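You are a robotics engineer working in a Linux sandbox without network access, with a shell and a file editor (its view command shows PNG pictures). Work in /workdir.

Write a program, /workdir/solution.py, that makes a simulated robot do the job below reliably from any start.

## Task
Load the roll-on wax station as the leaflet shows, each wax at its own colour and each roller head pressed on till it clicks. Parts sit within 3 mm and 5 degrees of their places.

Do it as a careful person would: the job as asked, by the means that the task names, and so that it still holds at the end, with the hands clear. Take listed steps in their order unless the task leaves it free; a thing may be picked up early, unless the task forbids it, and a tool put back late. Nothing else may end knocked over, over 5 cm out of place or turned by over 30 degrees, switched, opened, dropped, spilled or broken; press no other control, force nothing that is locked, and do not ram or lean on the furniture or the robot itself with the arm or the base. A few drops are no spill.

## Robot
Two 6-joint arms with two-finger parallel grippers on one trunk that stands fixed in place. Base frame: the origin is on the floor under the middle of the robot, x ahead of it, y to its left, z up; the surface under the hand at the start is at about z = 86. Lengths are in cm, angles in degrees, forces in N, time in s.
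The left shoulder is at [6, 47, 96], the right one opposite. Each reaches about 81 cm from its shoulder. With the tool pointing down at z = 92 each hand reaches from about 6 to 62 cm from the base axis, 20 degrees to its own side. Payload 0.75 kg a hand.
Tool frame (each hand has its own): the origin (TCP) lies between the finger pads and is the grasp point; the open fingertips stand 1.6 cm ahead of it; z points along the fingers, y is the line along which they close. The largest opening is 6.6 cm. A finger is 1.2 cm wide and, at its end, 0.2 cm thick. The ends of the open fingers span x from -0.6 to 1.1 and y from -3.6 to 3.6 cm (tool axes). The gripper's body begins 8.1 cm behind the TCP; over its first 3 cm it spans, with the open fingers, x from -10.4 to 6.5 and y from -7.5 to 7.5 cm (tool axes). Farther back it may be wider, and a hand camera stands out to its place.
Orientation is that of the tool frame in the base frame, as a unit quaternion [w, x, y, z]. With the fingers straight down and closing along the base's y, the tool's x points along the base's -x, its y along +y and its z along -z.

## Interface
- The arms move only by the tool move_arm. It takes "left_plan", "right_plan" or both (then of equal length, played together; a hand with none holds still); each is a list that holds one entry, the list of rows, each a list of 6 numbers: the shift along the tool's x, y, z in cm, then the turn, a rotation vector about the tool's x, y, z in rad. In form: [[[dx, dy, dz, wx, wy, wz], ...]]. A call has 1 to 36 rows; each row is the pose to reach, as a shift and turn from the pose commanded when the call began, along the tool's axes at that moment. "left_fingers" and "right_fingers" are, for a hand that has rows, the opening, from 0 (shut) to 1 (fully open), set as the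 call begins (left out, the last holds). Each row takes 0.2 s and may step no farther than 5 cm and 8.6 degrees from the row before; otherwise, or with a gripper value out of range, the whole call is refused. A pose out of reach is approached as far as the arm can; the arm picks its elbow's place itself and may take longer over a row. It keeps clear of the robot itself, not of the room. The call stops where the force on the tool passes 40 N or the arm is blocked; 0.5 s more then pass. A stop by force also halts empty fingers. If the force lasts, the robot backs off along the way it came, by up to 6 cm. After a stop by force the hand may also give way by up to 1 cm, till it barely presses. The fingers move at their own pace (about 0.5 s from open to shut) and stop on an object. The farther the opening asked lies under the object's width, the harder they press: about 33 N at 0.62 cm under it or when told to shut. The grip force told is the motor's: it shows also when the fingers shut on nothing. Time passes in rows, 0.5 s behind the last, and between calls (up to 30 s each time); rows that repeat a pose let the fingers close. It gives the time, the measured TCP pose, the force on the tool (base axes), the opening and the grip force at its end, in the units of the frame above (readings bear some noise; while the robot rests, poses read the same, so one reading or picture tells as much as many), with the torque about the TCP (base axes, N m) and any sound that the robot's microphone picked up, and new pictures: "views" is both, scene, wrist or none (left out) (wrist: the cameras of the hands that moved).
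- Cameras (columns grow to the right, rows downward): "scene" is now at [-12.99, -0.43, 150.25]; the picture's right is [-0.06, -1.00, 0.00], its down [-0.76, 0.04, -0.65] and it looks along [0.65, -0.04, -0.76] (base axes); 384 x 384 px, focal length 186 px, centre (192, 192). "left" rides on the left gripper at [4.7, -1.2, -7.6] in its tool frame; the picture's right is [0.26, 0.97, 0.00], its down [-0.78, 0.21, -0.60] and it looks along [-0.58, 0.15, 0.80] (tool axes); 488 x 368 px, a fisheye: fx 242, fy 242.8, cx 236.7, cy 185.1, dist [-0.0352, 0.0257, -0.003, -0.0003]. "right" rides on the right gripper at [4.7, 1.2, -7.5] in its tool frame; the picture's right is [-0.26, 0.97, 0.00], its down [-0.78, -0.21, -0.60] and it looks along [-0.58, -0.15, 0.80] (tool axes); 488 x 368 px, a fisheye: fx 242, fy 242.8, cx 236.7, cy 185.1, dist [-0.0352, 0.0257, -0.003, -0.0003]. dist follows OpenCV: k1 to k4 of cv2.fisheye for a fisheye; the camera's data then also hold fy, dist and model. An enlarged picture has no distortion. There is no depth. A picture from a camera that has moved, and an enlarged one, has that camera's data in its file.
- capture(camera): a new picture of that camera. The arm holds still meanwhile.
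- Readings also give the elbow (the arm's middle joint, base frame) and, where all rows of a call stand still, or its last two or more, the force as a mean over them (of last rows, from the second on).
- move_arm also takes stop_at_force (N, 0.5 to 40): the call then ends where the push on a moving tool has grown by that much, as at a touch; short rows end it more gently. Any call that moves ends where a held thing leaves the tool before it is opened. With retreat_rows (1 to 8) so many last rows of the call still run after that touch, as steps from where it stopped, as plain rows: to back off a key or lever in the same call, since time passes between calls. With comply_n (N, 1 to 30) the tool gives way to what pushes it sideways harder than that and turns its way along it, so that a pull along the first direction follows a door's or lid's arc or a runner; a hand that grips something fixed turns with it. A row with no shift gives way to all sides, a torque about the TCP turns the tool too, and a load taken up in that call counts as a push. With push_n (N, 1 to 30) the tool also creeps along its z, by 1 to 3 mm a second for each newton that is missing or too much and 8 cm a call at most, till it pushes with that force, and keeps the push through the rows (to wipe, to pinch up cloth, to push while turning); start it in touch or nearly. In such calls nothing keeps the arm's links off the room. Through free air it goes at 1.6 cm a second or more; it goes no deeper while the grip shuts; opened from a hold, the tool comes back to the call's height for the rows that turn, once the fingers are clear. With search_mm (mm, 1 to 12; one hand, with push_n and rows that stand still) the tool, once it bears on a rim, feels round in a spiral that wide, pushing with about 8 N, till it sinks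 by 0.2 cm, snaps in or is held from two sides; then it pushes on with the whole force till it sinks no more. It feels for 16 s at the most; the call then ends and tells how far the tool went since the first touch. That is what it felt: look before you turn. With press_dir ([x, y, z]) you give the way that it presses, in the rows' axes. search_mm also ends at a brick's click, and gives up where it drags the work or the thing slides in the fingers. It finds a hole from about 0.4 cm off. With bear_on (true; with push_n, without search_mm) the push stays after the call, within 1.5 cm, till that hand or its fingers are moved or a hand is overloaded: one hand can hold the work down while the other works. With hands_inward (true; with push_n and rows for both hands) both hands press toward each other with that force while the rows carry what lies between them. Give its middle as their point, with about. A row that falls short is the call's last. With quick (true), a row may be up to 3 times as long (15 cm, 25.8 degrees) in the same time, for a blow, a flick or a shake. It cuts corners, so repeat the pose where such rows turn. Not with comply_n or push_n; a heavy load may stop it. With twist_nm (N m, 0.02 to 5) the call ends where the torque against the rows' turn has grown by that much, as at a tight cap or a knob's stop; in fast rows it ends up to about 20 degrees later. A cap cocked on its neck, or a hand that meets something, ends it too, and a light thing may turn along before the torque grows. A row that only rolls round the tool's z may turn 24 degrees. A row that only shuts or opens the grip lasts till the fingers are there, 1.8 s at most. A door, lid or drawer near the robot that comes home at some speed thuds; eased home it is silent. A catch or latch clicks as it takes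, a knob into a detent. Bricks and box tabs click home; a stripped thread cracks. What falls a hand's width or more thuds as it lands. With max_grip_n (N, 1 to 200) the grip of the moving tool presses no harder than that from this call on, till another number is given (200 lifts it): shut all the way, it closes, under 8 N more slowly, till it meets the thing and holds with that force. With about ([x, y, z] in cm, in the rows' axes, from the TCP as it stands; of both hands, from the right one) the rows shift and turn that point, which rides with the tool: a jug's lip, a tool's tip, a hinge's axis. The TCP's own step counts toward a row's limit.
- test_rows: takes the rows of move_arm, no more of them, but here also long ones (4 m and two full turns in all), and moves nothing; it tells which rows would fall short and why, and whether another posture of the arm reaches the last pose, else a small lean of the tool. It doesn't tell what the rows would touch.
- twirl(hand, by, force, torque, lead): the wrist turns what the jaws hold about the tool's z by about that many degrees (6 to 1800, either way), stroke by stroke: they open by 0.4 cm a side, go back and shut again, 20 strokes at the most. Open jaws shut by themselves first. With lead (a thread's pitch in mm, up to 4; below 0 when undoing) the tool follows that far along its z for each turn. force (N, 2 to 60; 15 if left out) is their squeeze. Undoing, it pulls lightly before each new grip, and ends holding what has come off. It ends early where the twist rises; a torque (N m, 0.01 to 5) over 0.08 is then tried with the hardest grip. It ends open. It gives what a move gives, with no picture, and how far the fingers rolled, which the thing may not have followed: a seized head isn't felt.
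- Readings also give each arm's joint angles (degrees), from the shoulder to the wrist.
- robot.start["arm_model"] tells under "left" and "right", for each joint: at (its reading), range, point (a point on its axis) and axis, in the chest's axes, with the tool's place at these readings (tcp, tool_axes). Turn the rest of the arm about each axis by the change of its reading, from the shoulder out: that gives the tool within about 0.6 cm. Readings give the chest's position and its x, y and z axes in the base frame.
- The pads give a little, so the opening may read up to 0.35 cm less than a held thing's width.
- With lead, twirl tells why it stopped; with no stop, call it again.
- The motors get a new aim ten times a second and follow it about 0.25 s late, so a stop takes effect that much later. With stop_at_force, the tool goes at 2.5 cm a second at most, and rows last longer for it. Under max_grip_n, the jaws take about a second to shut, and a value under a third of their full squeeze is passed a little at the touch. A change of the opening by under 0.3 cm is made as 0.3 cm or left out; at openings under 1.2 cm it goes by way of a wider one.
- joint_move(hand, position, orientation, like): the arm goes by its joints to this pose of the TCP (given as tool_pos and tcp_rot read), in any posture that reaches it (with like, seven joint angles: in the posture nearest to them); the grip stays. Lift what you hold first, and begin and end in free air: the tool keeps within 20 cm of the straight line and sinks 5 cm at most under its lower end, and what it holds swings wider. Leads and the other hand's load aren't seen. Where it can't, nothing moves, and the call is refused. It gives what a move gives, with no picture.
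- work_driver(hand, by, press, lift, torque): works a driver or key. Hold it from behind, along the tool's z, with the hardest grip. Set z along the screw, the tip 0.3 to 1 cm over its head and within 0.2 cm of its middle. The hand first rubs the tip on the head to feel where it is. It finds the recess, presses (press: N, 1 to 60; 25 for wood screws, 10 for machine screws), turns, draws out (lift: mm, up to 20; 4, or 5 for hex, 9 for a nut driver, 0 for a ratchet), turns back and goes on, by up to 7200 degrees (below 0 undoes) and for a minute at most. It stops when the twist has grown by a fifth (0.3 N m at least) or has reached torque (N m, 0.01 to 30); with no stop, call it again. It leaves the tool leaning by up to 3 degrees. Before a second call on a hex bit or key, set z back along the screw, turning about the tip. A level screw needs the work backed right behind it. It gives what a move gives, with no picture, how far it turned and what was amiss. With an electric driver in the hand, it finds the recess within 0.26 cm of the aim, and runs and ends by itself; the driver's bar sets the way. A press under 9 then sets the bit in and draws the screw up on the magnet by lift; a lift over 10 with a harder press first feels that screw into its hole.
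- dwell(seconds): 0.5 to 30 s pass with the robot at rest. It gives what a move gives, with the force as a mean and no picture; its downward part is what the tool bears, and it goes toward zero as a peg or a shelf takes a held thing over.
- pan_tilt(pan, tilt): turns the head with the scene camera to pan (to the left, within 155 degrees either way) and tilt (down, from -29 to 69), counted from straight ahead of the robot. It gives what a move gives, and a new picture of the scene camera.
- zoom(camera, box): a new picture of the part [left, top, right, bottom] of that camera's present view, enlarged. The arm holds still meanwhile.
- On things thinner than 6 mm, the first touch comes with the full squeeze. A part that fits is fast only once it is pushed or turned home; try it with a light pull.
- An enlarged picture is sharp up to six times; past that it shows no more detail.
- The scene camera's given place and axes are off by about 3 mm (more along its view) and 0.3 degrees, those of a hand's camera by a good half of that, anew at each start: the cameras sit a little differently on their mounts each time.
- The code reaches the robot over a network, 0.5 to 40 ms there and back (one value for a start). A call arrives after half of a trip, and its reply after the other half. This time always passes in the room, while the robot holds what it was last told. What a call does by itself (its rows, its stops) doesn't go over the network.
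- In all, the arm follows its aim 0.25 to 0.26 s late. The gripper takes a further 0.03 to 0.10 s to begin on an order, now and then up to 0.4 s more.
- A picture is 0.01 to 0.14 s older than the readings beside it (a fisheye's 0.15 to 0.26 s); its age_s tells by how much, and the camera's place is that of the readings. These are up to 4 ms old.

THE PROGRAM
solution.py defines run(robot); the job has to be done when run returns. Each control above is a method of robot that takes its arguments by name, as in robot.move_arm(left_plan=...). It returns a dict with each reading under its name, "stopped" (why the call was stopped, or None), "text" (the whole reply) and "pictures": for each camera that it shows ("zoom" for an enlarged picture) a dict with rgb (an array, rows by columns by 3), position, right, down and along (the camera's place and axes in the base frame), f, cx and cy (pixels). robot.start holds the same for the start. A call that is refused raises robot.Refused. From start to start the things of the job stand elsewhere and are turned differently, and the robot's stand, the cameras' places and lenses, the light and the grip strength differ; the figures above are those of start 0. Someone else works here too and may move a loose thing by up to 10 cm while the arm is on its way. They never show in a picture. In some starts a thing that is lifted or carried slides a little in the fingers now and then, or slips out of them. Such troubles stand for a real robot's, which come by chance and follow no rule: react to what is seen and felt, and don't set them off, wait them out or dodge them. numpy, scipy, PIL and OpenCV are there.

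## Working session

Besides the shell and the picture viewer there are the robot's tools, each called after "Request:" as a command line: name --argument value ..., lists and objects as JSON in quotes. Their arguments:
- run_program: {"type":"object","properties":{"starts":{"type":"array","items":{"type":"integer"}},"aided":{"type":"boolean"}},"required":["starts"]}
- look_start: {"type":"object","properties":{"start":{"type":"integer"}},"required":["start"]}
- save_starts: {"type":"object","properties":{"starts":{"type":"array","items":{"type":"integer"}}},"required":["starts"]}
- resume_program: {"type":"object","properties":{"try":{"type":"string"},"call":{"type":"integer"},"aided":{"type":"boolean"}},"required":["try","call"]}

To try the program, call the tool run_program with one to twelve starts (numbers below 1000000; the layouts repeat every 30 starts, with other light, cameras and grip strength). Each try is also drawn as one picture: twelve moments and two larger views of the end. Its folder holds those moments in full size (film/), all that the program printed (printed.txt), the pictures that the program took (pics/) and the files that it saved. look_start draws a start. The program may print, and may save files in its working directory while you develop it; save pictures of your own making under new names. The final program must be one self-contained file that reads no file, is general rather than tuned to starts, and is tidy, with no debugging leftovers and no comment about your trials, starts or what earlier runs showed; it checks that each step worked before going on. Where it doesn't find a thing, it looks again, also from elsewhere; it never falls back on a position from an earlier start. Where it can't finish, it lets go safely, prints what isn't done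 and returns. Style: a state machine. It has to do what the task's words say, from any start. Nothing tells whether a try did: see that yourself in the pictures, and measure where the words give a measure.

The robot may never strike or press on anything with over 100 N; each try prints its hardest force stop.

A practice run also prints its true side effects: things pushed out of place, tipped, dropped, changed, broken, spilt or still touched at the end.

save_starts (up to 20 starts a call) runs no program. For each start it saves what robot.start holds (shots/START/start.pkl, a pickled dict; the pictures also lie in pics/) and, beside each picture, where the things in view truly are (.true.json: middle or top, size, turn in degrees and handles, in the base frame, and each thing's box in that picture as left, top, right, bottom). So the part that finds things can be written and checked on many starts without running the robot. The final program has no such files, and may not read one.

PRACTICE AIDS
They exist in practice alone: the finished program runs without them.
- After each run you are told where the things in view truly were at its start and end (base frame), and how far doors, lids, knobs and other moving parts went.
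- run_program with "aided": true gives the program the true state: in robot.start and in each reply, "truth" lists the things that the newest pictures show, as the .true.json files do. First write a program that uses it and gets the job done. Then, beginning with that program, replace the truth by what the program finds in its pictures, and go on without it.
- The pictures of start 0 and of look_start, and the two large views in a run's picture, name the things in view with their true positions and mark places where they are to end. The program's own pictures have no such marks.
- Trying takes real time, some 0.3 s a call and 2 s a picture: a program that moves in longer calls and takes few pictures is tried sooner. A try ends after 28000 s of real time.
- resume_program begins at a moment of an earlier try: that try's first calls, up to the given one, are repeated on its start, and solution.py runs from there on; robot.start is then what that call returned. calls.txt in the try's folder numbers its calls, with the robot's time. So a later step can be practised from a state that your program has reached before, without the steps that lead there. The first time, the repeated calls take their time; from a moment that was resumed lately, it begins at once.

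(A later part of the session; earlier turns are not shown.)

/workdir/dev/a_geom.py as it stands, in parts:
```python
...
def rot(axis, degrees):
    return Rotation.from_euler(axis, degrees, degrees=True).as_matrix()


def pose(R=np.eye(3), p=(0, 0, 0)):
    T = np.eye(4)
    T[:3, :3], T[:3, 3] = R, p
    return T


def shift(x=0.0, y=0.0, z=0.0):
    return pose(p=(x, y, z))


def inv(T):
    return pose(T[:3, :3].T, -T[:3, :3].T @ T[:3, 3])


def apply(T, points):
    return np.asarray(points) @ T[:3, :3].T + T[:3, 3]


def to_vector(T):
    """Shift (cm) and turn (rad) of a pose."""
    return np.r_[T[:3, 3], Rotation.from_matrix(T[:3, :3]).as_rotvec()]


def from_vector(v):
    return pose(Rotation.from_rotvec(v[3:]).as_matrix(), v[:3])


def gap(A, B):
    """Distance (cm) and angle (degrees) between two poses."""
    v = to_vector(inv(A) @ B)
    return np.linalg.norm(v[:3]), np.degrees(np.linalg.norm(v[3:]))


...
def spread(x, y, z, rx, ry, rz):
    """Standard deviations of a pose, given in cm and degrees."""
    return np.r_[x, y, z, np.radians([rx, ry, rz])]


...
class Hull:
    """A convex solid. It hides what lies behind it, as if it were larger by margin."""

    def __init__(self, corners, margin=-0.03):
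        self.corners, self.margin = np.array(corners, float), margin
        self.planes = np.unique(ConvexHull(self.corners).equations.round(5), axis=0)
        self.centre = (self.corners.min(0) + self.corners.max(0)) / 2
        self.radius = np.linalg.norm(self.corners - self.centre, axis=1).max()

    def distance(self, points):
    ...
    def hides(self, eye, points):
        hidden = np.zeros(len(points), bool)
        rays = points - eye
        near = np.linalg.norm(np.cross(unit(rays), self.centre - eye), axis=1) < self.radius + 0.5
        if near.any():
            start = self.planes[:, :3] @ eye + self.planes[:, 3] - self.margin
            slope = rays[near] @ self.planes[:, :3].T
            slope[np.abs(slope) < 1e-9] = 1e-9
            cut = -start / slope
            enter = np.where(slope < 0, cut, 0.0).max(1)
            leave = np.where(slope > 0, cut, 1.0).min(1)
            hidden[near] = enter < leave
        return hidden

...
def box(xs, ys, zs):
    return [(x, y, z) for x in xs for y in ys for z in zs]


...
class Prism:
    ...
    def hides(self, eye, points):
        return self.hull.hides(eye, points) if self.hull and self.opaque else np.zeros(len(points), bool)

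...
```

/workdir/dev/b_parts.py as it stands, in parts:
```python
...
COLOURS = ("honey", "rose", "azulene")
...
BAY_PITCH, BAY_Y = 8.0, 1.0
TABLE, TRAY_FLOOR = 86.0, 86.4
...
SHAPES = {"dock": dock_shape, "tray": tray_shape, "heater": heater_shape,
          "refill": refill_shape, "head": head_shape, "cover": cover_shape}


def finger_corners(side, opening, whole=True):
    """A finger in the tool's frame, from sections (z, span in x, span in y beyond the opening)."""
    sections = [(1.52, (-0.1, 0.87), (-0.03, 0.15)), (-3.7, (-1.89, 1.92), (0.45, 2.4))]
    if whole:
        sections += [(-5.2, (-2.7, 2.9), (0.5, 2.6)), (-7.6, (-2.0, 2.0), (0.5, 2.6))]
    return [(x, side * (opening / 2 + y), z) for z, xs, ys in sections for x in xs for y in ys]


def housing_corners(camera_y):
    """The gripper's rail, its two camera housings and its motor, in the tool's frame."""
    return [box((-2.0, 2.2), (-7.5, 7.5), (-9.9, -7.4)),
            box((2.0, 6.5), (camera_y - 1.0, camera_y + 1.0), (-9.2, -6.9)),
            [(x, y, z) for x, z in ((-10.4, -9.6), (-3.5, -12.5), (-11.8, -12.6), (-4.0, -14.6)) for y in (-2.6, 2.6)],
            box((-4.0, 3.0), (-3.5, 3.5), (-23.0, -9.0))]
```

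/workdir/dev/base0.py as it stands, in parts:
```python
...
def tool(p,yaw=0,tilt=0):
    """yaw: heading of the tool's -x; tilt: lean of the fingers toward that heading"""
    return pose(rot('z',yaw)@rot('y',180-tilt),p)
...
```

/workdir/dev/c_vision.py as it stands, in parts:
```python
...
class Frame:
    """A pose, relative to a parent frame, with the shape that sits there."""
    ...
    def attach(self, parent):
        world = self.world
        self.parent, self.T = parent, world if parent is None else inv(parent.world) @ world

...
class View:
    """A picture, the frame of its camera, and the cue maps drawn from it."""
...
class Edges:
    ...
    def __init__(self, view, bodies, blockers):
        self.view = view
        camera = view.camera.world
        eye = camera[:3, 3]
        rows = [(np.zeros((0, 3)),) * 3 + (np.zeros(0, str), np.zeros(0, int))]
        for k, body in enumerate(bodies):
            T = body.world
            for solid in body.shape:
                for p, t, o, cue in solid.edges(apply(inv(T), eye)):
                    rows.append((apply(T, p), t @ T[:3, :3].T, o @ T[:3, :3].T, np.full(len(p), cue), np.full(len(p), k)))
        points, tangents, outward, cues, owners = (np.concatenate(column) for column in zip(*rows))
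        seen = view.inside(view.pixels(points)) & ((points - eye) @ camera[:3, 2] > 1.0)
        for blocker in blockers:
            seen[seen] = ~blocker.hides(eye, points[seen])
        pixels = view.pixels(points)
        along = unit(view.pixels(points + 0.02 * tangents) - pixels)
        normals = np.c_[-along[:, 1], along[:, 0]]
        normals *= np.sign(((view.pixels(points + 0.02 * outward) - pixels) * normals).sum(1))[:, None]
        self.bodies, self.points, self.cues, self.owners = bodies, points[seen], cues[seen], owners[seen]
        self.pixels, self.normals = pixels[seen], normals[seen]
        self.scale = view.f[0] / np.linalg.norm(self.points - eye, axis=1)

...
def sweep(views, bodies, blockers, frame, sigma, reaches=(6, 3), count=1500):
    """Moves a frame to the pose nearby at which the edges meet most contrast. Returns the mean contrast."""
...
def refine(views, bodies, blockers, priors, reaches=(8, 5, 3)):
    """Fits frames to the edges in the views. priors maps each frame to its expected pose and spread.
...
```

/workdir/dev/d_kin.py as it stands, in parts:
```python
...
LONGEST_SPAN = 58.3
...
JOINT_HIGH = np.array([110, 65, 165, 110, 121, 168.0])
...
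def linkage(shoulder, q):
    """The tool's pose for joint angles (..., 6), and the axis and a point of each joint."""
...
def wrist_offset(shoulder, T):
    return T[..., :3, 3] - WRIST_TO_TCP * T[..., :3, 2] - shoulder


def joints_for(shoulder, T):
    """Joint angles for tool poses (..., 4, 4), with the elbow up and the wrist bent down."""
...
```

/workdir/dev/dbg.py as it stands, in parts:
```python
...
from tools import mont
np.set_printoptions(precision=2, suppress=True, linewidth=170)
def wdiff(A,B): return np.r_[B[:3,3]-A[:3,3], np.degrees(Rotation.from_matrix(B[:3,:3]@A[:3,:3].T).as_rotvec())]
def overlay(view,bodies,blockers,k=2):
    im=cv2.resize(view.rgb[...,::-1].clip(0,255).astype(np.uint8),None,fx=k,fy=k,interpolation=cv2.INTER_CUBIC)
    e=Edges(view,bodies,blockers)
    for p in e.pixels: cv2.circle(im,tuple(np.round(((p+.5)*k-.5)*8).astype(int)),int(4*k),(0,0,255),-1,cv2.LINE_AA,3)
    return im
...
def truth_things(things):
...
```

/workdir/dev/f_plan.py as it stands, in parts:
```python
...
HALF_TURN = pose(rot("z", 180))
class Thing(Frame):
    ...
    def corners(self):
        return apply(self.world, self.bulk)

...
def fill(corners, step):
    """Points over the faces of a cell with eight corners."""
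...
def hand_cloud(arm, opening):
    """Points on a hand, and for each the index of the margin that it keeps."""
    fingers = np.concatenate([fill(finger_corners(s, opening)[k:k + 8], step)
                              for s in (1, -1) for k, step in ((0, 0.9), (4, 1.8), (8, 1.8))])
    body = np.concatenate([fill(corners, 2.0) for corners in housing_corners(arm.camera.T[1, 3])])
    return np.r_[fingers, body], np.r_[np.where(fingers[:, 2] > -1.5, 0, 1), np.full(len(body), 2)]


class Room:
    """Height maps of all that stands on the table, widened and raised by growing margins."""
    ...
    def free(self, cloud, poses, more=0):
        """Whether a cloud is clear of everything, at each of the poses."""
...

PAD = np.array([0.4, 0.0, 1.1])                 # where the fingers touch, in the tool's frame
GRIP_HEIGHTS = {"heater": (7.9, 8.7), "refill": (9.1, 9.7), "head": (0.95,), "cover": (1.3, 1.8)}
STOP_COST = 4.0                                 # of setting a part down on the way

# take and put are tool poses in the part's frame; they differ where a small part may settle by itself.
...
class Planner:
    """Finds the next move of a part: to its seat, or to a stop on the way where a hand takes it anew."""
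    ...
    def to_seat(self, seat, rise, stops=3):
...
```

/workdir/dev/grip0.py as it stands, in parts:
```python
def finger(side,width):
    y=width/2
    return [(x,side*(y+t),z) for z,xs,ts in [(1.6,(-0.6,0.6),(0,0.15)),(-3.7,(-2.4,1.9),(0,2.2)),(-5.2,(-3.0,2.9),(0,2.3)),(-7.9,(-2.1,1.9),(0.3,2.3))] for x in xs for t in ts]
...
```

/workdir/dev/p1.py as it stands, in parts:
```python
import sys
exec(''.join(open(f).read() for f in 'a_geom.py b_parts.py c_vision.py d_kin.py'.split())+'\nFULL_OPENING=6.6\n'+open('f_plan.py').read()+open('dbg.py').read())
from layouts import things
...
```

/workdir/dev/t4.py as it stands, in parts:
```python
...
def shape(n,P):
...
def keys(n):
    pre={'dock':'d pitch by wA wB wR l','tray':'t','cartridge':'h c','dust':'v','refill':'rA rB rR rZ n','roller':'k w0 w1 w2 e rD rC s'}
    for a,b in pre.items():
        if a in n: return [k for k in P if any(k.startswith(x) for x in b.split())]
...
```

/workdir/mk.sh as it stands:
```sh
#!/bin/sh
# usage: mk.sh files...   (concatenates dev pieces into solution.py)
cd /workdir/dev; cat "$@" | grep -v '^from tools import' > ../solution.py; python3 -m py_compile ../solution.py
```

```bash
cd /workdir/dev; cat > e_arm.py <<'EOF'


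# ---------------------------------------------------------------- the arm

FULL_OPENING = 6.6
FRICTION = np.array([0.12, 0.6, 0.45, 0.2, 0.22, 0.12])     # how far each joint trails its aim
SAG = np.array([0.0, -0.3, -0.15, 0.0, 0.0, 0.0])           # its aim less its reading, apart from that


class Trouble(Exception):
    """A step didn't work out; the table has to be looked over again."""


def camera_pose(picture):
    u, _, v = np.linalg.svd(np.c_[picture["right"], picture["down"], picture["along"]])
    return pose(u @ v, picture["position"])


def eased(steps):
    """Shares of a way that starts and ends gently and takes about that many full steps."""
    count = int(np.ceil(1.4 * steps + 0.5))
    return (1 - np.cos(np.pi * np.arange(1, count + 1) / count)) / 2


def line(A, B, step=2.5):
    """Poses along the straight way from A to B."""
    distance, angle = gap(A, B)
    return np.array([A @ from_vector(share * to_vector(inv(A) @ B)) for share in eased(max(distance / step, angle / 5))])


class Arm:
    """One arm. Its moves are given in true poses; it makes up for friction and for what the joints misread."""

    def __init__(self, robot, side):
        start = robot.start
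        self.robot, self.side = robot, side
        self.shoulder = np.array(start["arm_model"][side]["point"][1]) + start["chest position"]
        self.sightings, self.friction = [], FRICTION.copy()
        self.tool = Frame(np.eye(4), name=side)
        self.hold = Frame(shift(*PAD), parent=self.tool)      # what is held rides on this, and may slide with it
        self.lens = start["pictures"][side]
        self.camera = Frame(inv(self.pose_in(start)) @ camera_pose(self.lens), parent=self.tool)
        self.housing = [Hull(corners, 0.5) for corners in housing_corners(self.camera.T[1, 3])]
        self.note(start)
        self.aim = self.q + SAG
        self.load = None

    def pose_in(self, reply):
        w, x, y, z = reply[self.side + "_tcp_rot"]
        return pose(Rotation.from_quat([x, y, z, w]).as_matrix(), reply[self.side + "_tool_pos"])

    def note(self, reply):
        self.reply = reply
        self.q = joints_for(self.shoulder, self.pose_in(reply))
        self.opening = reply[self.side + "_grip_width"]
        self.force = np.array(reply[self.side + "_contact_force"])
        self.tool.T = linkage(self.shoulder, self.q + self.misreading(self.q))[0]
        self.fingers = Frame(np.eye(4), [Hull(finger_corners(s, self.opening), 0.15) for s in (1, -1)], self.tool)
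        self.tool.shape = self.fingers.shape + self.housing

    def misreading(self, q):
        """True less read joint angles near the posture q, from where the cameras found the tool."""
        if not self.sightings:
            return np.zeros(6)
        postures, errors = (np.array(column) for column in zip(*self.sightings[-60:]))

        def smooth(at):
            weights = 1 / (20.0 ** 2 + ((postures - at)[:, :5] ** 2).sum(1)) ** 2
            return weights @ errors / weights.sum()
        nearness = np.exp(-((postures[-1] - q)[:5] ** 2).sum() ** 2 / 25.0 ** 4)
        return smooth(q) + nearness * (errors[-1] - smooth(postures[-1]))

    def sighted(self):
        """Takes the tool's frame, just fitted to pictures, as its true pose."""
        self.sightings.append((self.q, joints_for(self.shoulder, self.tool.T) - self.q))

    def send(self, aims, opening=None):
        """Plays aims for the joints as rows."""
        options = {} if opening is None else {self.side + "_fingers": min(1.0, opening / FULL_OPENING)}
        for k in range(0, len(aims), 36):
            back = inv(linkage(self.shoulder, self.aim)[0])
            rows = [to_vector(back @ T).tolist() for T in linkage(self.shoulder, np.array(aims[k:k + 36]))[0]]
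            self.note(self.robot.move_arm(**{self.side + "_plan": [rows]}, **options))
            self.aim = aims[k:k + 36][-1].copy()
            if self.reply["stopped"]:
                self.aim = self.q + SAG
                raise Trouble(f"the {self.side} arm stopped: {self.reply['stopped']}")

    def follow(self, poses, opening=None, rest=0, free=True):
        """Moves the tool along poses. In free air, what it misses by tells where the aim really is."""
        aims, ways, last = [], np.zeros(6), self.q
        for true in joints_for(self.shoulder, np.array(poses)):
            q = true - self.misreading(true - self.misreading(true))
            moving = np.abs(q - last) > 0.05
            ways, last = np.where(moving, np.sign(q - last), ways), np.where(moving, q, last)
            aims.append(q + SAG + ways * self.friction)
        self.send(aims + aims[-1:] * rest, opening)
        if free:
            miss = (self.q - q) * np.abs(ways)
            self.aim += 0.7 * miss
            self.friction = np.clip(self.friction - 0.08 * ways * miss, 0.4 * FRICTION, 1.8 * FRICTION)

    def go(self, T, step=2.5, **options):
        self.follow(line(self.tool.T, T, step), **options)

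    def set_fingers(self, opening, rows=3):
        self.send([self.aim] * rows, opening)

    def raised(self, T, level):
        """The pose lifted to a level, and drawn in if it is out of reach there."""
        T = shift(z=max(0.0, level - T[2, 3])) @ T
        reach = wrist_offset(self.shoulder, T)
        flat = np.linalg.norm(reach[:2])
        excess = max(0.0, flat - np.sqrt((LONGEST_SPAN + 0.3) ** 2 - reach[2] ** 2))
        return shift(*(-excess * reach[:2] / flat)) @ T

    def travel(self, room, target, opening=None, rest=1):
        """Up, across and down to the target, no higher than is needed to clear everything."""
        points, margins = hand_cloud(self, max(self.opening, opening or 0))
        if self.load:
            points = np.r_[points, apply(inv(self.tool.T) @ self.load.world, fill(self.load.bulk, 1.0))]
        cloud = points, np.r_[np.maximum(margins + 1, 2), np.full(len(points) - len(margins), 2)]
        here = self.tool.T
        for level in np.arange(min(here[2, 3], target[2, 3]), TABLE + 38, 1.5):
            ends = np.array([self.raised(here, level), self.raised(target, level)])
            qa, qb = joints_for(self.shoulder, ends)
            close = linkage(self.shoulder, np.linspace(qa, qb, 40))[0]
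            if max(qa[4], qb[4]) < JOINT_HIGH[4] + 4 and room.free(cloud, close).all():
                break
        else:
            raise Trouble(f"no free way for the {self.side} arm")
        steps = 40 * max(max(distance / 3.0, angle / 5.5) for distance, angle in map(gap, close[:-1], close[1:]))
        across = linkage(self.shoulder, qa + eased(steps)[:, None] * (qb - qa))[0]
        self.follow([*line(here, ends[0]), *across, *line(ends[1], target, 2.0)], opening, rest)
EOF
cat > h_job.py <<'EOF'


# ---------------------------------------------------------------- the job

ORDER = ("heater", "refill", "head", "cover")
# Where the underside of a part meets what carries it, and where it comes to rest, in the carrier's frame.
MOUTH = {"heater": 3.4, "refill": 9.8, "head": 11.18, "cover": 1.57}
SEAT = {"heater": 1.2, "refill": 2.8, "head": 10.35, "cover": 0.4}
FIRST_TOUCH = {"heater": 3.4, "refill": 9.8, "head": 11.18, "cover": 2.8}
STANDING = spread(0.25, 0.25, 0.02, 0.2, 0.2, 3.0)       # a part that stands where it was last seen
IN_HAND = spread(0.2, 0.04, 0.2, 0.6, 2.5, 0.6)
NESTED = spread(0.06, 0.06, 0.05, 0.4, 0.4, 0.8)


class Station:
    def __init__(self, robot):
        self.robot = robot
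        self.arms = [Arm(robot, side) for side in ("left", "right")]
        self.lens = robot.start["pictures"]["scene"]
        self.camera = Frame(camera_pose(self.lens))
        self.dock = self.tray = self.move = None
        self.parts = []
        self.stacks = [[], [], []]

    # ---- looking

    def zoom(self, name, lens, camera, points, least):
        """An enlarged view that takes in the points."""
        whole = View(lens, camera)
        pixels = whole.pixels(np.array(points))
        low, high = pixels.min(0), pixels.max(0)
        side = min(max(least, 1.15 * (high - low).max()), whole.size.min())
        corner = np.clip((low + high - side) / 2, 0, whole.size - side)
        reply = self.robot.zoom(camera=name, box=np.r_[corner, corner + side].round().astype(int).tolist())
        return View(reply["pictures"]["zoom"], camera)

    @property
    def things(self):
        return [self.dock, self.tray] + self.parts

    def look(self, arm, points, priors, doubt=1.0):
        """Finds the tool, what it holds, and the frames in priors, from the hand's and the scene camera."""
        views = [self.zoom(arm.side, arm.lens, arm.camera, points, 220),
                 self.zoom("scene", self.lens, self.camera, points, 64)]
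        blockers = self.things + [other.tool for other in self.arms]
        fixed = [thing for thing in self.things if thing is not arm.load]
        sigma = doubt * spread(0.3, 0.3, 0.3, 0.7, 0.7, 0.7)
        priors = {frame: (frame.T.copy(), s) for frame, s in {**priors, arm.tool: sigma}.items()}
        if doubt > 0.5:
            sweep(views, fixed + [arm.fingers], blockers, arm.tool, sigma, (8, 4), 600)
        if arm.load:
            priors[arm.hold] = arm.hold.T.copy(), IN_HAND
            sweep(views, [arm.load], blockers, arm.hold, IN_HAND, (8, 4), 400)
        tally = refine(views, self.things + [arm.fingers], blockers, priors, (6, 4, 3))
        arm.sighted()
        trace("look", self, arm, views, priors, tally)
        return tally

    def calibrate_mount(self, arm):
        """The hand's camera sits a little off its given place; the fingers in its picture tell how far."""
        view = View(self.robot.capture(camera=arm.side)["pictures"][arm.side], arm.camera)
        fingers = Frame(np.eye(4), [Hull(finger_corners(s, arm.opening, False)) for s in (1, -1)], arm.tool)
        given, sigma = arm.camera.T.copy(), spread(0.15, 0.15, 0.2, 0.2, 0.2, 0.2)
        sweep([view], [fingers], [], arm.camera, 1.3 * sigma, (4, 2), 500)
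        refine([view], [fingers], [], {arm.camera: (given, sigma)}, (5, 3))
        return view

    def first_sight(self, arm):
        """Finds how far the arm's readings are off, from high above the work."""
        sign = 1 if arm.side == "left" else -1
        between = (self.dock if sign > 0 else self.tray).T[:3, 3] * (0.9, 0.6, 0) + (0, 6 * sign, TABLE + 23)
        arm.travel(self.room(), tool_down(between, -65 * sign, 20), FULL_OPENING, rest=2)
        view = self.calibrate_mount(arm)
        read, blockers = arm.tool.T.copy(), self.things + [arm.tool]
        for share in (1, 0.5):
            sweep([view], self.things, blockers, arm.tool, share * spread(1.2, 1.2, 1, 3, 3, 3), (10, 5, 3), 3000)
        tally = refine([view], self.things, blockers, {arm.tool: (read, spread(2, 2, 2, 5, 5, 5))})
        arm.sighted()
        trace("first", self, arm, [view], {}, tally)

    # ---- moving

    def room(self):
        return Room(self.dock, self.tray, [part for part in self.parts if part.parent is None])

    def park(self, arm):
        target = tool_down((24, 38 if arm.side == "left" else -38, TABLE + 31), 0, 0)
        if gap(arm.tool.T, target)[0] > 4:
            arm.travel(self.room(), target, rest=0)

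    def carry(self, arm, T, **options):
        """Moves what the arm holds straight to a pose."""
        arm.go(self.tool_for(arm, T), **options)

    @staticmethod
    def tool_for(arm, T):
        return T @ inv(arm.load.world) @ arm.tool.T

    def pick(self):
        move = self.move
        arm, part, grip = move.arm, move.part, move.grip
        for other in self.arms:
            if other is not arm:
                self.park(other)
        if not arm.sightings:
            self.first_sight(arm)
        above = shift(z=part.corners[:, 2].max() + 1.6 - apply(part.world @ grip.take, PAD)[2])
        arm.travel(self.room(), above @ part.world @ grip.take, grip.opening)
        for doubt in (1.0, 0.4, 0.4):
            self.look(arm, part.corners, {part: STANDING}, doubt)
            off = (inv(arm.tool.T) @ above @ part.world @ grip.take)[:3, 3]
            if np.linalg.norm(off) < 0.6:
                break
            arm.go(above @ part.world @ grip.take, rest=1)
        target = part.world @ grip.take
        arm.follow([*line(arm.tool.T, above @ target, 1.0), *line(above @ target, target, 1.2)])
        for _ in range(3):
            if gap(arm.tool.T, target)[0] < 0.2:
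                break
            arm.go(target, 1.0)
        arm.set_fingers(0.0, 5)
        trace("gripped", self, arm)
        if abs(arm.opening - grip.width + 0.1) > 0.45:
            raise Trouble(f"missed the {part.name}")
        relative = inv(arm.tool.T) @ part.world
        across = relative[:3, :3][:, np.abs(relative[1, :3]).argmax()]
        square = Rotation.align_vectors([[0, np.sign(across[1]), 0]], [across])[0].as_matrix()
        relative = shift(*PAD) @ pose(square) @ shift(*-PAD) @ relative
        relative[1, 3] = 0
        arm.hold.T = shift(*PAD)
        part.parent, part.T, arm.load = arm.hold, shift(*-PAD) @ relative, part

    def let_go(self, arm, opening):
        part = arm.load
        arm.set_fingers(opening, 4)
        part.attach(None)
        arm.load = None
        clear = part.corners[:, 2].max() + 2.2 - apply(arm.tool.T, PAD)[2]
        arm.go(shift(z=clear) @ arm.tool.T, 1.5, rest=1)

    def set_down(self):
        move = self.move
        arm, part = move.arm, move.part
        floor = apply(move.goal, part.bulk)[:, 2].min()
        held = move.goal @ move.grip.put @ inv(move.grip.take)
        held[2, 3] += floor - apply(held, part.bulk)[:, 2].min()
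        arm.travel(self.room(), self.tool_for(arm, shift(z=1.5) @ held))
        self.look(arm, np.r_[part.corners, apply(held, part.bulk)], {})
        arm.follow([self.tool_for(arm, T) for T in [*line(part.world, shift(z=1.0) @ held, 1.0), *line(shift(z=1.0) @ held, shift(z=-0.1) @ held, 0.5)]], free=False)
        trace("down", self, arm)
        landed = move.goal.copy()
        landed[:2, 3] += (part.world - held)[:2, 3]
        self.let_go(arm, move.grip.opening)
        part.T = landed
        self.look(arm, part.corners, {part: STANDING}, 0.4)

    def seat(self, kind, bay, heights=SEAT):
        if kind == "heater":
            return self.dock.T @ shift((bay - 1) * BAY_PITCH, BAY_Y, heights[kind])
        return self.stacks[bay][ORDER.index(kind) - 1].T @ shift(z=heights[kind])
EOF
python3 - <<'EOF'
s=open('a_geom.py').read()
s=s.replace('''def inv(T):''','''def tool_down(position, heading, tilt):
    """A tool pose with the fingers down, tilted toward the heading."""
    return pose(rot("z", heading) @ rot("y", 180 - tilt), position)


def inv(T):''')
open('a_geom.py','w').write(s)
s=open('f_plan.py').read()
s=s.replace('''PAD = np.array([0.4, 0.0, 1.1])                 # where the fingers touch, in the tool's frame
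''','')
open('f_plan.py','w').write(s)
s=open('b_parts.py').read()
s=s.replace('''def finger_corners(''','''PAD = np.array([0.4, 0.0, 1.1])       # where the fingers touch, in the tool's frame


def finger_corners(''').replace('''cover_shape}


PAD''','''cover_shape}
PAD''')
open('b_parts.py','w').write(s)
EOF
cat >> dbg.py <<'EOF'
LOOKS=[]; COUNT=[0]
def trace(tag,st,arm,views=None,priors=None,tally=None):
    t=arm.reply['time_s']
    if views is None: print(f'{t:.0f} {tag} {arm.side} w {arm.opening:.2f} F {arm.force} {arm.reply.get("sound") or ""}'); return
    n=COUNT[0]; COUNT[0]+=1
    s=f'{t:.0f} {tag}#{n} {arm.side} mis {arm.sightings[-1][1] if arm.sightings else ""} all {sum(tally.values()).astype(int)}'
    for f,(T,sg) in priors.items():
        v=to_vector(inv(T)@f.T); body=arm.load if f is arm.hold else arm.fingers if f is arm.tool else f
        s+=f'\n     {"hold" if f is arm.hold else f.name} d {np.r_[v[:3],np.degrees(v[3:])]} {tally.get(body,np.zeros(2)).astype(int)}'
    print(s)
    ims=[overlay(v,st.things+[arm.fingers],st.things+[a.tool for a in st.arms],1) for v in views]
    h=max(i.shape[0] for i in ims); cv2.imwrite(f'look{n:03d}.jpg',np.hstack([np.pad(i,((0,h-i.shape[0]),(0,0),(0,0))) for i in ims]),[1,92])
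def from_truth(st):
    B=truth_things(st.robot.start['truth'])
    st.dock=[b for b in B if b.kind=='dock'][0]; st.tray=[b for b in B if b.kind=='tray'][0]; st.parts=[b for b in B if b.kind in ORDER]
    for a in st.arms: st.park(a)
    V=[st.zoom('scene',st.lens,st.camera,b.corners,64) for b in (st.dock,st.tray)]
    T0=st.camera.T.copy(); sweep(V,B,B,st.camera,spread(.3,.3,.4,.3,.3,.3),(5,3),600)
    t=refine(V,B,B,{st.camera:(T0,spread(.3,.3,.5,.4,.4,.4)),**{b:(b.T.copy(),spread(.04,.04,.02,.05,.05,.4)) for b in B}})
    print('scene',wdiff(T0,st.camera.T),sum(t.values()))
EOF
cat > x3.py <<'EOF'
def plain_fit(st,bay):
    m=st.move; arm,part=m.arm,m.part; kind=part.kind
    twin=np.eye(4) if (m.goal[:3,0]@st.seat(kind,bay)[:3,0])>0 else HALF_TURN
    def at(dz,H=MOUTH):
        T=st.seat(kind,bay,H)@twin; return shift(z=dz)@T
    carrier=st.stacks[bay][-1] if st.stacks[bay] else None
    pri={carrier:NESTED} if carrier else {}
    arm.travel(st.room(),st.tool_for(arm,at(1.5,FIRST_TOUCH)))
    pts=lambda: np.r_[apply(at(-1),box((-3,3),(-2,2),[0])),apply(part.world,box((-3,3),(-2,2),[0,3]))]
    st.look(arm,pts(),pri)
    for attempt in range(6):
        st.carry(arm,at(.6,FIRST_TOUCH),step=.6,rest=1)
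        st.look(arm,pts(),pri,.4)
        for k in range(5):
            e=wdiff(at(.3,FIRST_TOUCH),part.world)
            if np.abs(e[:2]).max()<.04 and k: break
            st.carry(arm,at(.3,FIRST_TOUCH),step=.3)
        print('  aligned',k,wdiff(at(0),part.world))
        st.carry(arm,at(-.45),step=.3,free=False); e=wdiff(at(0),part.world); print('  plunge',e,arm.force)
        if e[2]<-.28: break
    z=-.45
    while z>SEAT[kind]-MOUTH[kind]-1.5:
        z-=1.0 if z>SEAT[kind]-MOUTH[kind]+2.5 else .25
        st.carry(arm,at(z),step=.5,free=False); e=wdiff(at(0),part.world); print(f'  z {z:.2f}',e,arm.force,arm.reply.get('sound'))
        if e[2]-z>(.35 if kind!='head' else .9) or arm.force[2]>28: break
    st.look(arm,pts(),pri,.4); print('  seated',wdiff(at(0),part.world))
    st.let_go(arm,m.grip.opening); part.T=at(0,SEAT); st.stacks[bay].append(part)
    st.look(arm,part.corners,{part:spread(.06,.06,.5,.5,.5,1)},.4); print('  after',wdiff(at(0) if kind=='heater' else st.stacks[bay][-2].T@shift(z=MOUTH[kind]),part.world))
def run(robot):
    st=Station(robot); from_truth(st)
    bay=min(range(3),key=lambda k:st.seat('heater',k)[1,3])
    for kind in ORDER:
        while True:
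            c=sorted([p for p in st.parts if p.kind==kind and p.colour in('',COLOURS[bay])],key=lambda p:-p.T[1,3])
            st.move=m=Planner(st.arms,st.dock,st.tray,st.parts,c[0]).to_seat(st.seat(kind,bay),MOUTH[kind]-SEAT[kind]+2)
            print('==',m.part.name,m.arm.side,m.final,m.goal[:3,3],'tilt',np.degrees(np.arcsin(-(m.part.T@m.grip.take)[2,0])))
            st.pick()
            if m.final: plain_fit(st,bay); break
            st.set_down()
    st.park(m.arm); print(m.arm.reply.keys())
EOF
cd ..; ./mk.sh a_geom.py b_parts.py c_vision.py d_kin.py e_arm.py f_plan.py h_job.py dbg.py x3.py
```

```text
(no output)
```

Request:
run_program --starts '[3]' --aided true

```text
start 3: the program ran to its end; ended at 214 s after 160 calls; force stops 0; side effects: none; picture: runs/010_start3/film.png
truly, at the start (base frame, cm): wax heater dock middle [37.3, 30.7, 87.7], turned -96.0 degrees; cartridge heater middle [43.8, 9.3, 91.3], turned -87.0 degrees; honey wax refill middle [38.5, -8.5, 92.0], turned -90.0 degrees; dust cover middle [34.2, -22.1, 87.7], turned -73.0 degrees; cartridge heater middle [44.4, -0.5, 91.3], turned -87.0 degrees; rose wax refill middle [37.0, 4.5, 92.0], turned -5.0 degrees; dust cover middle [39.5, -20.4, 87.7], turned -87.0 degrees; cartridge heater middle [44.9, -10.3, 91.3], turned -87.0 degrees; azulene wax refill middle [37.9, -0.9, 92.0], turned -87.0 degrees; dust cover middle [45.7, -20.1, 87.7], turned -87.0 degrees; yellow roller head middle [30.9, -3.3, 87.5], turned 102.0 degrees; pink roller head middle [33.1, -13.2, 87.5], turned -143.0 degrees; blue roller head middle [31.2, 8.6, 87.8], turned -87.0 degrees; waxing parts tray middle [38.7, -5.7, 86.4], turned -87.0 degrees; practice pad middle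 [59.5, -11.0, 87.1], turned -90.0 degrees; palettes drawer middle [45.4, -1.0, 74.2], slid to 0.0 (shut 0.0, open 30.8)
truly, at the end (base frame, cm): wax heater dock middle [37.3, 30.7, 87.7], turned -96.0 degrees; cartridge heater middle [37.4, 22.6, 92.3], turned -96.0 degrees; honey wax refill middle [38.5, -8.5, 92.0], turned -90.0 degrees; dust cover middle [34.2, -22.1, 87.7], turned -73.0 degrees; cartridge heater middle [44.4, -0.5, 91.3], turned -87.0 degrees; rose wax refill middle [37.0, 4.5, 92.0], turned -5.0 degrees; dust cover middle [39.5, -20.4, 87.7], turned -87.0 degrees; cartridge heater middle [44.9, -10.3, 91.3], turned -87.0 degrees; azulene wax refill middle [37.4, 22.6, 94.6], turned -95.0 degrees; dust cover middle [37.4, 22.6, 101.8], turned 87.0 degrees; yellow roller head middle [30.9, -3.3, 87.5], turned 102.0 degrees; pink roller head middle [33.1, -13.2, 87.5], turned -143.0 degrees; blue roller head middle [37.3, 22.6, 101.4], turned -93.0 degrees; wax station leaflet middle [37.6, 68.8, 99.3], turned -87.0 degrees
truly, parts that move: palettes drawer slides from 0 (shut) to 308 (open) mm: 0 at the start, 0 to 0 on the way, 0 at the end; sachets drawer slides from 0 (shut) to 308 (open) mm: 0 at the start, 0 to 0 on the way, 0 at the end
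 37.41  22.68 100.28] tilt 39.99882647696208
170 look#20 left mis [-0.07 -0.01 -0.07 -0.03 -0.09 -0.61] all [448 532]
     cover d [-0.14  0.09  0.   -0.   -0.    0.17] [8 8]
     left d [0. 0. 0. 0. 0. 0.] [0 0]
173 gripped left w 2.73 F [-2.   4.4  3. ] 
185 look#21 left mis [ 0.58 -0.15 -0.67 -0.06  0.62 -0.93] all [487 585]
     azulene head d [-0.01  0.   -0.    0.27 -0.24  0.35] [ 97 119]
     left d [ 0.01  0.16 -0.54 -0.21 -0.14 -0.14] [0 0]
     hold d [-0.    0.   -0.24 -0.14 -2.09 -0.1 ] [66 84]
187 look#22 left mis [ 0.53 -0.17 -0.58 -0.08  0.51 -0.96] all [485 592]
     azulene head d [ 0.01  0.01 -0.    0.13 -0.06 -0.06] [53 95]
     left d [-0.   -0.01  0.01 -0.03 -0.02 -0.04] [0 0]
     hold d [-0.01 -0.    0.03 -0.15 -1.69 -0.16] [78 85]
  aligned 2 [ 0.02 -0.02  1.51  0.15 -0.02  0.  ]
  plunge [ 0.14 -0.16 -0.06 -0.47 -0.24  0.08] [2.9 0.4 9.5]
193 look#23 left mis [ 0.49 -0.21 -0.51 -0.08  0.45 -0.99] all [486 589]
     azulene head d [ 0.    0.01  0.    0.13 -0.05  0.04] [51 92]
     left d [-0.   -0.02  0.   -0.02  0.   -0.02] [0 0]
     hold d [ 0.   -0.    0.01 -0.11  0.15 -0.1 ] [78 85]
  aligned 4 [0.   0.04 1.43 0.16 0.   0.42]
  plunge [-0.06 -0.01 -0.3  -0.29 -0.43 -0.12] [0.5 0.2 5.3]
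  z -0.70 [ 0.02  0.03 -0.6  -0.11 -0.31 -0.25] [-1.2  0.2  2.2] None
  z -0.95 [-0.01  0.   -0.83 -0.18 -0.23 -0.28] [ 2.3 -0.5  4.6] None
  z -1.20 [-0.02 -0.04 -1.05 -0.21 -0.15 -0.05] [ 1.2 -0.5  5.8] None
  z -1.45 [ 0.09 -0.11 -1.06 -0.75 -0.64 -0.06] [ 6.5 -2.2  7.5] None
203 look#24 left mis [ 0.45 -0.28 -0.42 -0.07  0.39 -1.1 ] all [454 602]
     azulene head d [0.01 0.02 0.01 0.   0.   0.02] [ 0 73]
     left d [ 0.   -0.03 -0.01 -0.02  0.   -0.11] [0 0]
     hold d [ 0.   -0.   -0.03 -0.15  0.28 -0.48] [73 84]
  seated [ 0.04 -0.07 -1.05 -0.46 -0.4   0.48]
206 look#25 left mis [ 0.47 -0.27 -0.44 -0.07  0.41 -1.09] all [491 667]
     cover d [ 0.02  0.    0.07 -0.84  0.41  0.7 ] [103 122]
     left d [0. 0. 0. 0. 0. 0.] [0 0]
  after [   0.02   -0.     -1.1     4.13   -3.69 -179.22]
dict_keys(['stopped', 'text', 'time_s', 'left_tool_pos', 'left_tcp_rot', 'left_contact_force', 'left_moment', 'left_grip_width', 'left_gripper_force', 'left_joint angles', 'left_elbow', 'right_tool_pos', 'right_tcp_rot', 'right_contact_force', 'right_moment', 'right_grip_width', 'right_gripper_force', 'right_joint angles', 'right_elbow', "left joints allow a turn about the tool's z of", 'chest position', 'chest axes', 'head pan, tilt', 'truth', 'pictures'])
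```

```bash
cd /workdir; head -125 runs/010_start3/printed.txt | cut -c1-150; grep -n -i "sound\|click" runs/010_start3/calls.txt | head
```

```text
scene [-0.59 -0.02  0.31  0.05 -0.53 -0.07] [2193 2498]
== heater left True [37.35 22.7  87.19] tilt 29.997242317278086
15 first#0 left mis [0. 0. 0. 0. 0. 0.] all [0 0]
18 look#1 left mis [0. 0. 0. 0. 0. 0.] all [653 756]
     heater d [-0.02  0.04  0.    0.24  0.08 -0.06] [134 140]
     left d [0. 0. 0. 0. 0. 0.] [0 0]
22 gripped left w 3.65 F [ 2.7 -0.6  5.4] 
25 look#2 left mis [-0.17 -0.11  0.    0.01 -0.25 -0.88] all [483 588]
     left d [-0.13  0.02 -0.01 -0.25 -0.05 -0.68] [0 0]
     hold d [-0.06  0.   -0.   -0.18 -0.46 -0.5 ] [122 142]
27 look#3 left mis [-0.16 -0.11  0.03  0.01 -0.27 -0.9 ] all [482 588]
     left d [ 0.01 -0.    0.   -0.01  0.   -0.03] [0 0]
     hold d [ 0.04 -0.    0.01 -0.05  0.12 -0.14] [119 144]
  aligned 4 [-0.02  0.01  0.2   0.1  -0.04  0.09]
  plunge [-0.04 -0.   -0.49 -0.09 -0.28 -0.26] [ 3.2 -0.3  2.9]
  z -0.70 [-0.01 -0.   -0.57 -0.09 -0.28 -0.26] [-4.5  2.   1.2] None
  z -0.95 [ 0.   -0.03 -0.89 -0.25 -0.39 -0.06] [ 2.3 -0.3  4.5] None
  z -1.20 [ 0.    0.02 -1.15  0.01 -0.01 -0.16] [-9.9  4.3 -4.2] None
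  z -1.45 [ 0.01 -0.02 -1.41  0.01 -0.01 -0.16] [ 1.5 -0.7  4. ] None
  z -1.70 [-0.03  0.02 -1.69  0.09  0.02 -0.34] [ 3.9 -1.7  4.5] None
  z -1.95 [-0.03  0.01 -1.9   0.09  0.02 -0.34] [ 1.3 -0.3  4.1] None
  z -2.20 [-0.02 -0.06 -1.95 -0.06  0.07 -0.18] [1.2 0.1 6.9] None
  z -2.45 [ 0.03 -0.13 -1.96 -0.32  0.03 -0.09] [ 4.3  1.3 12.5] None
40 look#4 left mis [-0.14 -0.06 -0.05  0.02 -0.25 -0.91] all [416 522]
     left d [ 0.01  0.04 -0.   -0.    0.   -0.02] [0 0]
     hold d [ 0.01  0.   -0.01  0.01  0.32 -0.08] [ 85 100]
  seated [ 0.07 -0.07 -1.96  0.01  0.05 -0.  ]
43 look#5 left mis [-0.14 -0.06 -0.04  0.02 -0.25 -0.89] all [449 551]
     heater d [0.06 0.04 0.22 0.21 0.   0.27] [116 128]
     left d [0. 0. 0. 0. 0. 0.] [0 0]
  after [ 0.03 -0.06 -1.98 -0.02 -0.21  0.27]
== azulene refill left True [37.37 22.63 90.21] tilt 30.001751383932337
47 look#6 left mis [-0.03 -0.01 -0.    0.   -0.04 -0.15] all [ 910 1001]
     azulene refill d [ 0.02  0.01 -0.    0.14 -0.1  -1.06] [123 128]
     left d [0. 0. 0. 0. 0. 0.] [0 0]
52 gripped left w 2.16 F [-8.9 10.7  0.1] 
57 look#7 left mis [-0.03  0.04 -0.19 -0.07  0.07 -0.81] all [507 599]
     heater d [ 0.02  0.02 -0.    0.15 -0.1   0.03] [104 121]
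     left d [ 0.    0.01 -0.04  0.18 -0.03 -0.16] [0 0]
     hold d [ 0.    0.   -0.02  0.13 -0.44 -0.12] [ 94 111]
58 look#8 left mis [-0.01  0.08 -0.23 -0.09  0.11 -0.82] all [497 589]
     heater d [-0.    0.01  0.    0.08 -0.01  0.  ] [104 120]
     left d [ 0.01  0.01  0.    0.05 -0.   -0.04] [0 0]
     hold d [ 0.03  0.    0.    0.24 -0.22 -0.18] [ 92 111]
  aligned 3 [ 0.02  0.02  0.19  0.04  0.12 -0.06]
  plunge [ 0.05  0.02 -0.52 -0.17 -0.38 -0.02] [12.3 -5.9  3.4]
  z -1.45 [ 0.08 -0.01 -1.35 -0.15 -0.33  0.23] [1.8 0.  4. ] None
  z -2.45 [ 0.14  0.01 -2.31 -0.   -0.52  0.29] [1.1 0.4 4.6] None
  z -3.45 [ 0.12  0.03 -3.43  0.08 -0.51  0.12] [ 1.2 -0.7  4.4] None
  z -4.45 [ 0.12  0.03 -4.32 -0.   -0.64 -0.  ] [ 1.3 -0.1  4.1] None
  z -5.45 [ 0.1   0.04 -5.34  0.08 -0.58 -0.02] [ 0.1 -0.2  4.2] None
  z -5.70 [ 0.09  0.07 -5.65  0.08 -0.55  0.14] [0.1 0.4 4.3] None
  z -5.95 [ 0.1  -0.08 -5.77 -0.24 -0.43 -0.13] [-0.6 -0.2  3.1] None
  z -6.20 [ 0.08 -0.08 -6.08 -0.34 -0.53 -0.19] [ 2.3 -1.1  4. ] None
  z -6.45 [ 0.04  0.05 -6.29  0.03 -0.12  0.2 ] [2.  0.1 3.8] None
  z -6.70 [ 0.08  0.04 -6.6   0.13 -0.19  0.31] [ 1.6 -0.3  4.3] None
  z -6.95 [ 0.07  0.05 -6.8   0.1  -0.37  0.27] [ 1.6 -0.4  4.3] None
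  z -7.20 [ 0.06  0.06 -7.05  0.1  -0.42  0.11] [ 2.5 -0.4  4.7] None
  z -7.45 [ 0.09  0.08 -7.29  0.29 -0.25  0.15] [0.8 0.7 4.9] None
  z -7.70 [ 0.08  0.05 -7.56  0.2  -0.33  0.17] [ 0.7 -0.1  4.2] None
  z -7.95 [ 0.08  0.05 -7.83  0.18 -0.32  0.25] [1.4 0.1 4. ] None
  z -8.20 [ 0.1   0.04 -8.09  0.1  -0.4   0.27] [0.4 0.1 4.9] None
  z -8.45 [ 0.09 -0.01 -8.22  0.02 -0.48  0.29] [2.6 1.2 7.1] None
  z -8.70 [ 0.18 -0.19 -8.25 -0.81 -0.51  0.64] [ 4.3  0.3 12.4] None
81 look#9 left mis [-0.08  0.   -0.17 -0.   -0.06 -0.9 ] all [447 581]
     heater d [-0.04 -0.01 -0.   -0.06  0.07  0.2 ] [ 83 111]
     left d [-0.    0.03 -0.03  0.01  0.   -0.01] [0 0]
     hold d [-0.01  0.   -0.07  0.04  0.19 -0.06] [20 34]
  seated [ 0.2  -0.15 -8.16 -0.68 -0.51  0.47]
84 look#10 left mis [-0.06  0.01 -0.18 -0.01 -0.03 -0.87] all [454 571]
     azulene refill d [ 0.02  0.01 -0.37 -0.04 -0.03  0.36] [34 56]
     left d [0. 0. 0. 0. 0. 0.] [0 0]
  after [ 0.05 -0.02 -7.37 -0.03  0.04  0.36]
== azulene head left True [ 37.34  22.66 100.19] tilt 20.00077474520811
89 look#11 left mis [-0.08 -0.03 -0.06 -0.   -0.1  -0.61] all [288 338]
     azulene head d [ 0.01 -0.   -0.    0.    0.01 -0.01] [71 80]
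     left d [0. 0. 0. 0. 0. 0.] [0 0]
93 gripped left w 2.13 F [ 2.1 -3.   6.1] 
97 look#12 left mis [-0.11  0.03 -0.13 -0.09 -0.14 -1.04] all [486 547]
     azulene refill d [ 0.01  0.01  0.   -0.04 -0.1   0.19] [30 53]
     left d [-0.06  0.01  0.02 -0.03 -0.09 -0.29] [0 0]
     hold d [-0.02  0.    0.01 -0.03 -1.02 -0.21] [70 71]
99 look#13 left mis [-0.11  0.03 -0.13 -0.09 -0.14 -1.06] all [486 546]
     azulene refill d [ 0.01  0.01  0.   -0.01 -0.08  0.12] [31 52]
     left d [ 0.    0.01 -0.   -0.    0.   -0.02] [0 0]
     hold d [ 0.    0.   -0.   -0.01  0.01 -0.12] [71 71]
  aligned 4 [-0.03 -0.    0.23  0.04  0.19 -0.12]
  plunge [ 0.02  0.01 -0.42 -0.07 -0.21 -0.05] [ 0.9 -0.2  5.2]
  z -0.70 [-0.04  0.04 -0.68  0.03 -0.18 -0.3 ] [ 1.8 -0.9  5.7] None
  z -0.95 [-0.01  0.01 -0.86 -0.13 -0.28  0.04] [ 1.8 -0.5  5.3] None
  z -1.20 [ 0.03 -0.03 -0.98 -0.13 -0.28  0.04] [-1.3  1.8  5.4] None
  z -1.45 [ 0.07 -0.04 -1.01 -0.23 -0.34  0.13] [ 0.4 -0.1  9.5] None
  z -1.70 [ 0.2  -0.09 -1.1  -0.58 -0.78  0.37] [ 5.1 -1.4 14.9] None
  z -1.95 [ 0.23 -0.11 -1.1  -0.94 -1.28  0.21] [-2.5  3.1 13.5] None
  z -2.20 [ 0.25 -0.1  -1.11 -1.05 -1.53  0.17] [ 2.5  1.7 19.7] None
112 look#14 left mis [-0.12  0.   -0.11 -0.07 -0.16 -1.09] all [439 498]
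     azulene refill d [ 0.05  0.04  0.   -0.29  0.36 -0.29] [17 21]
     left d [ 0.   -0.   -0.   -0.01  0.   -0.03] [0 0]
     hold d [ 0.   -0.   -0.01 -0.06  0.31 -0.15] [39 39]
  seated [ 0.16  0.05 -1.1  -1.12 -1.82  0.66]
115 look#15 left mis [-0.11  0.02 -0.13 -0.08 -0.14 -1.08] all [472 538]
     azulene head d [-0.12 -0.05 -0.32  0.49 -0.65  1.41] [70 84]
     left d [0. 0. 0. 0. 0. 0.] [0 0]
  after [-0.04  0.13 -1.15 -0.69 -0.43  1.41]
== cover right False [36.47 -2.74 86.39] tilt 40.00080165098083
128 first#16 right mis [ 0. -0. -0.  0.  0.  0.] all [0 0]
132 look#17 right mis [-0.  0. -0.  0.  0. -0.] all [714 840]
     cover d [ 0.01  0.08  0.    0.14 -0.08  0.59] [ 96 110]
     right d [0. 0. 0. 0. 0. 0.] [0 0]
136 gripped right w 2.75 F [2.4 1.  4.6] 
148 look#18 right mis [ 0. -0.  0.  0.  0. -0.] all [368 503]
     right d [0. 0. 0. 0. 0. 0.] [0 0]
     hold d [0. 0. 0. 0. 0. 0.] [0 0]
150 down right w 2.75 F [-1.1  2.2 11.9] 
154 look#19 right mis [ 0. -0.  0.  0.  0. -0.] all [406 511]
     cover d [-0.02  0.13  0.   -0.   -0.    0.74] [3 4]
     right d [0. 0. 0. 0. 0. 0.] [0 0]
== cover left True [ 37.41  22.68 100.28] tilt 39.99882647696208
170 look#20 left mis [-0.07 -0.01 -0.07 -0.03 -0.09 -0.61] all [448 532]
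     cover d [-0.14  0.09  0.   -0.   -0.    0.17] [8 8]
     left d [0. 0. 0. 0. 0. 0.] [0 0]
173 gripped left w 2.73 F [-2.   4.4  3. ] 
185 look#21 left mis [ 0.58 -0.15 -0.67 -0.06  0.62 -0.93] all [487 585]
     azulene head d [-0.01  0.   -0.    0.27 -0.24  0.35] [ 97 119]
     left d [ 0.01  0.16 -0.54 -0.21 -0.14 -0.14] [0 0]
```

```bash
cd /workdir/dev; python3 - <<'EOF'
s=open('c_vision.py').read()
s=s.replace('''        for blocker in blockers:
            seen[seen] = ~blocker.hides(eye, points[seen])
''','''        for blocker in blockers:
            test = seen.copy()
            if len(blocker.shape) == 1 and blocker in bodies:
                test &= owners != bodies.index(blocker)
            seen[test] = ~blocker.hides(eye, points[test])
''')
open('c_vision.py','w').write(s)
s=open('a_geom.py').read()
s=s.replace('''            hidden[near] = enter < leave
''','''            hidden[near] = (enter < leave) & (start.max() > 0)
''').replace("It hides what lies behind it, as if it were larger by margin.","To an eye outside, it hides what lies behind it, as if it were larger by margin.")
open('a_geom.py','w').write(s)
s=open('e_arm.py').read()
s=s.replace('''        self.tool = Frame(np.eye(4), name=side)
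''','''        self.tool = Frame(np.eye(4), name=side)
        self.fingers = [Frame(np.eye(4), parent=self.tool) for _ in range(2)]
''').replace('''        self.housing = [Hull(corners, 0.5) for corners in housing_corners(self.camera.T[1, 3])]
''','''        self.tool.shape = [Hull(corners, 0.5) for corners in housing_corners(self.camera.T[1, 3])]
''').replace('''        self.fingers = Frame(np.eye(4), [Hull(finger_corners(s, self.opening), 0.15) for s in (1, -1)], self.tool)
        self.tool.shape = self.fingers.shape + self.housing
''','''        for finger, side in zip(self.fingers, (1, -1)):
            finger.shape = [Hull(finger_corners(side, self.opening), 0.12)]
''')
open('e_arm.py','w').write(s)
s=open('h_job.py').read()
s=s.replace('''        blockers = self.things + [other.tool for other in self.arms]
''','''        blockers = self.blockers
''').replace("[arm.fingers]","arm.fingers").replace("self.things + [arm.tool]","self.blockers").replace('''    def look(self''','''    @property
    def blockers(self):
        return self.things + [frame for arm in self.arms for frame in [arm.tool] + arm.fingers]

    def look(self''').replace('''"heater": 1.2, "refill": 2.8, "head": 10.35, "cover": 0.4''','''"heater": 1.42, "refill": 1.58, "head": 10.35, "cover": 0.45''')
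open('h_job.py','w').write(s)
s=open('dbg.py').read()
s=s.replace("arm.fingers if f is arm.tool","arm.fingers[0] if f is arm.tool").replace("st.things+[arm.fingers],st.things+[a.tool for a in st.arms]","st.things+arm.fingers,st.blockers").replace("s+=f'\\n     {","s+=f' | {").replace("d {np.r_[v[:3],np.degrees(v[3:])]}","{v[:3]}{np.degrees(v[3:]).round(1)}")
s=s.replace("np.set_printoptions(precision=2, suppress=True, linewidth=170)","np.set_printoptions(formatter={'float':lambda x:f'{x:.2f}'.rstrip('0').rstrip('.').replace('-0.','-.').replace('0.','.',1 if abs(x)<1 else 0) or '0'},linewidth=200)")
open('dbg.py','w').write(s)
s=open('f_plan.py').read()
s=s.replace('"refill": (9.1, 9.7)','"refill": (9.4, 9.8)')
open('f_plan.py','w').write(s)
s=open('x3.py').read()
a=s.index("    z=-.45\n"); b=s.index("    st.look(arm,pts(),pri,.4); print('  seated'")
s=s[:a]+'''    depth=SEAT[kind]-MOUTH[kind]
    if kind!='head':
        if depth<-1.5: st.carry(arm,at(depth+.6),step=1.2,free=False); print('  near',wdiff(at(0),part.world),arm.force)
        st.carry(arm,at(depth-.15),step=.5,free=False); print('  down',wdiff(at(0),part.world),arm.force)
    else:
        for k in range(18):
            z=(part.world-at(0))[2,3]
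            if z<depth-.5: break
            q=joints_for(arm.shoulder,st.tool_for(arm,at(z-.22))); q=q-arm.misreading(arm.q)
            arm.send([arm.aim+q-arm.q]); T,ax,pt=linkage(arm.shoulder,arm.q); Jz=np.array([np.cross(a,T[:3,3]-p)[2] for a,p in zip(ax,pt)])
            snd=[l for l in arm.reply['text'].split('\\n') if 'sound' in l or 'click' in l]
            print('  press',wdiff(at(0),part.world),arm.force,'lag',arm.aim-arm.q,'w',arm.opening,snd)
            if snd or arm.force[2]>34: break
        print('Jz',Jz,{k:v for k,v in arm.reply.items() if 'sound' in k})
        st.carry(arm,at((part.world-at(0))[2,3]),free=False)
'''+s[b:]
s=s.replace("for attempt in range(6):","for attempt in range(8):").replace("st.carry(arm,at(-.45),step=.3,free=False)","st.carry(arm,at(-.45 if kind!='head' else -.3),step=.3,free=False)").replace("if e[2]<-.28: break","if e[2]<(-.28 if kind!='head' else -.15): break")
open('x3.py','w').write(s)
EOF
cd ..; ./mk.sh a_geom.py b_parts.py c_vision.py d_kin.py e_arm.py f_plan.py h_job.py dbg.py x3.py
```

```text
(no output)
```

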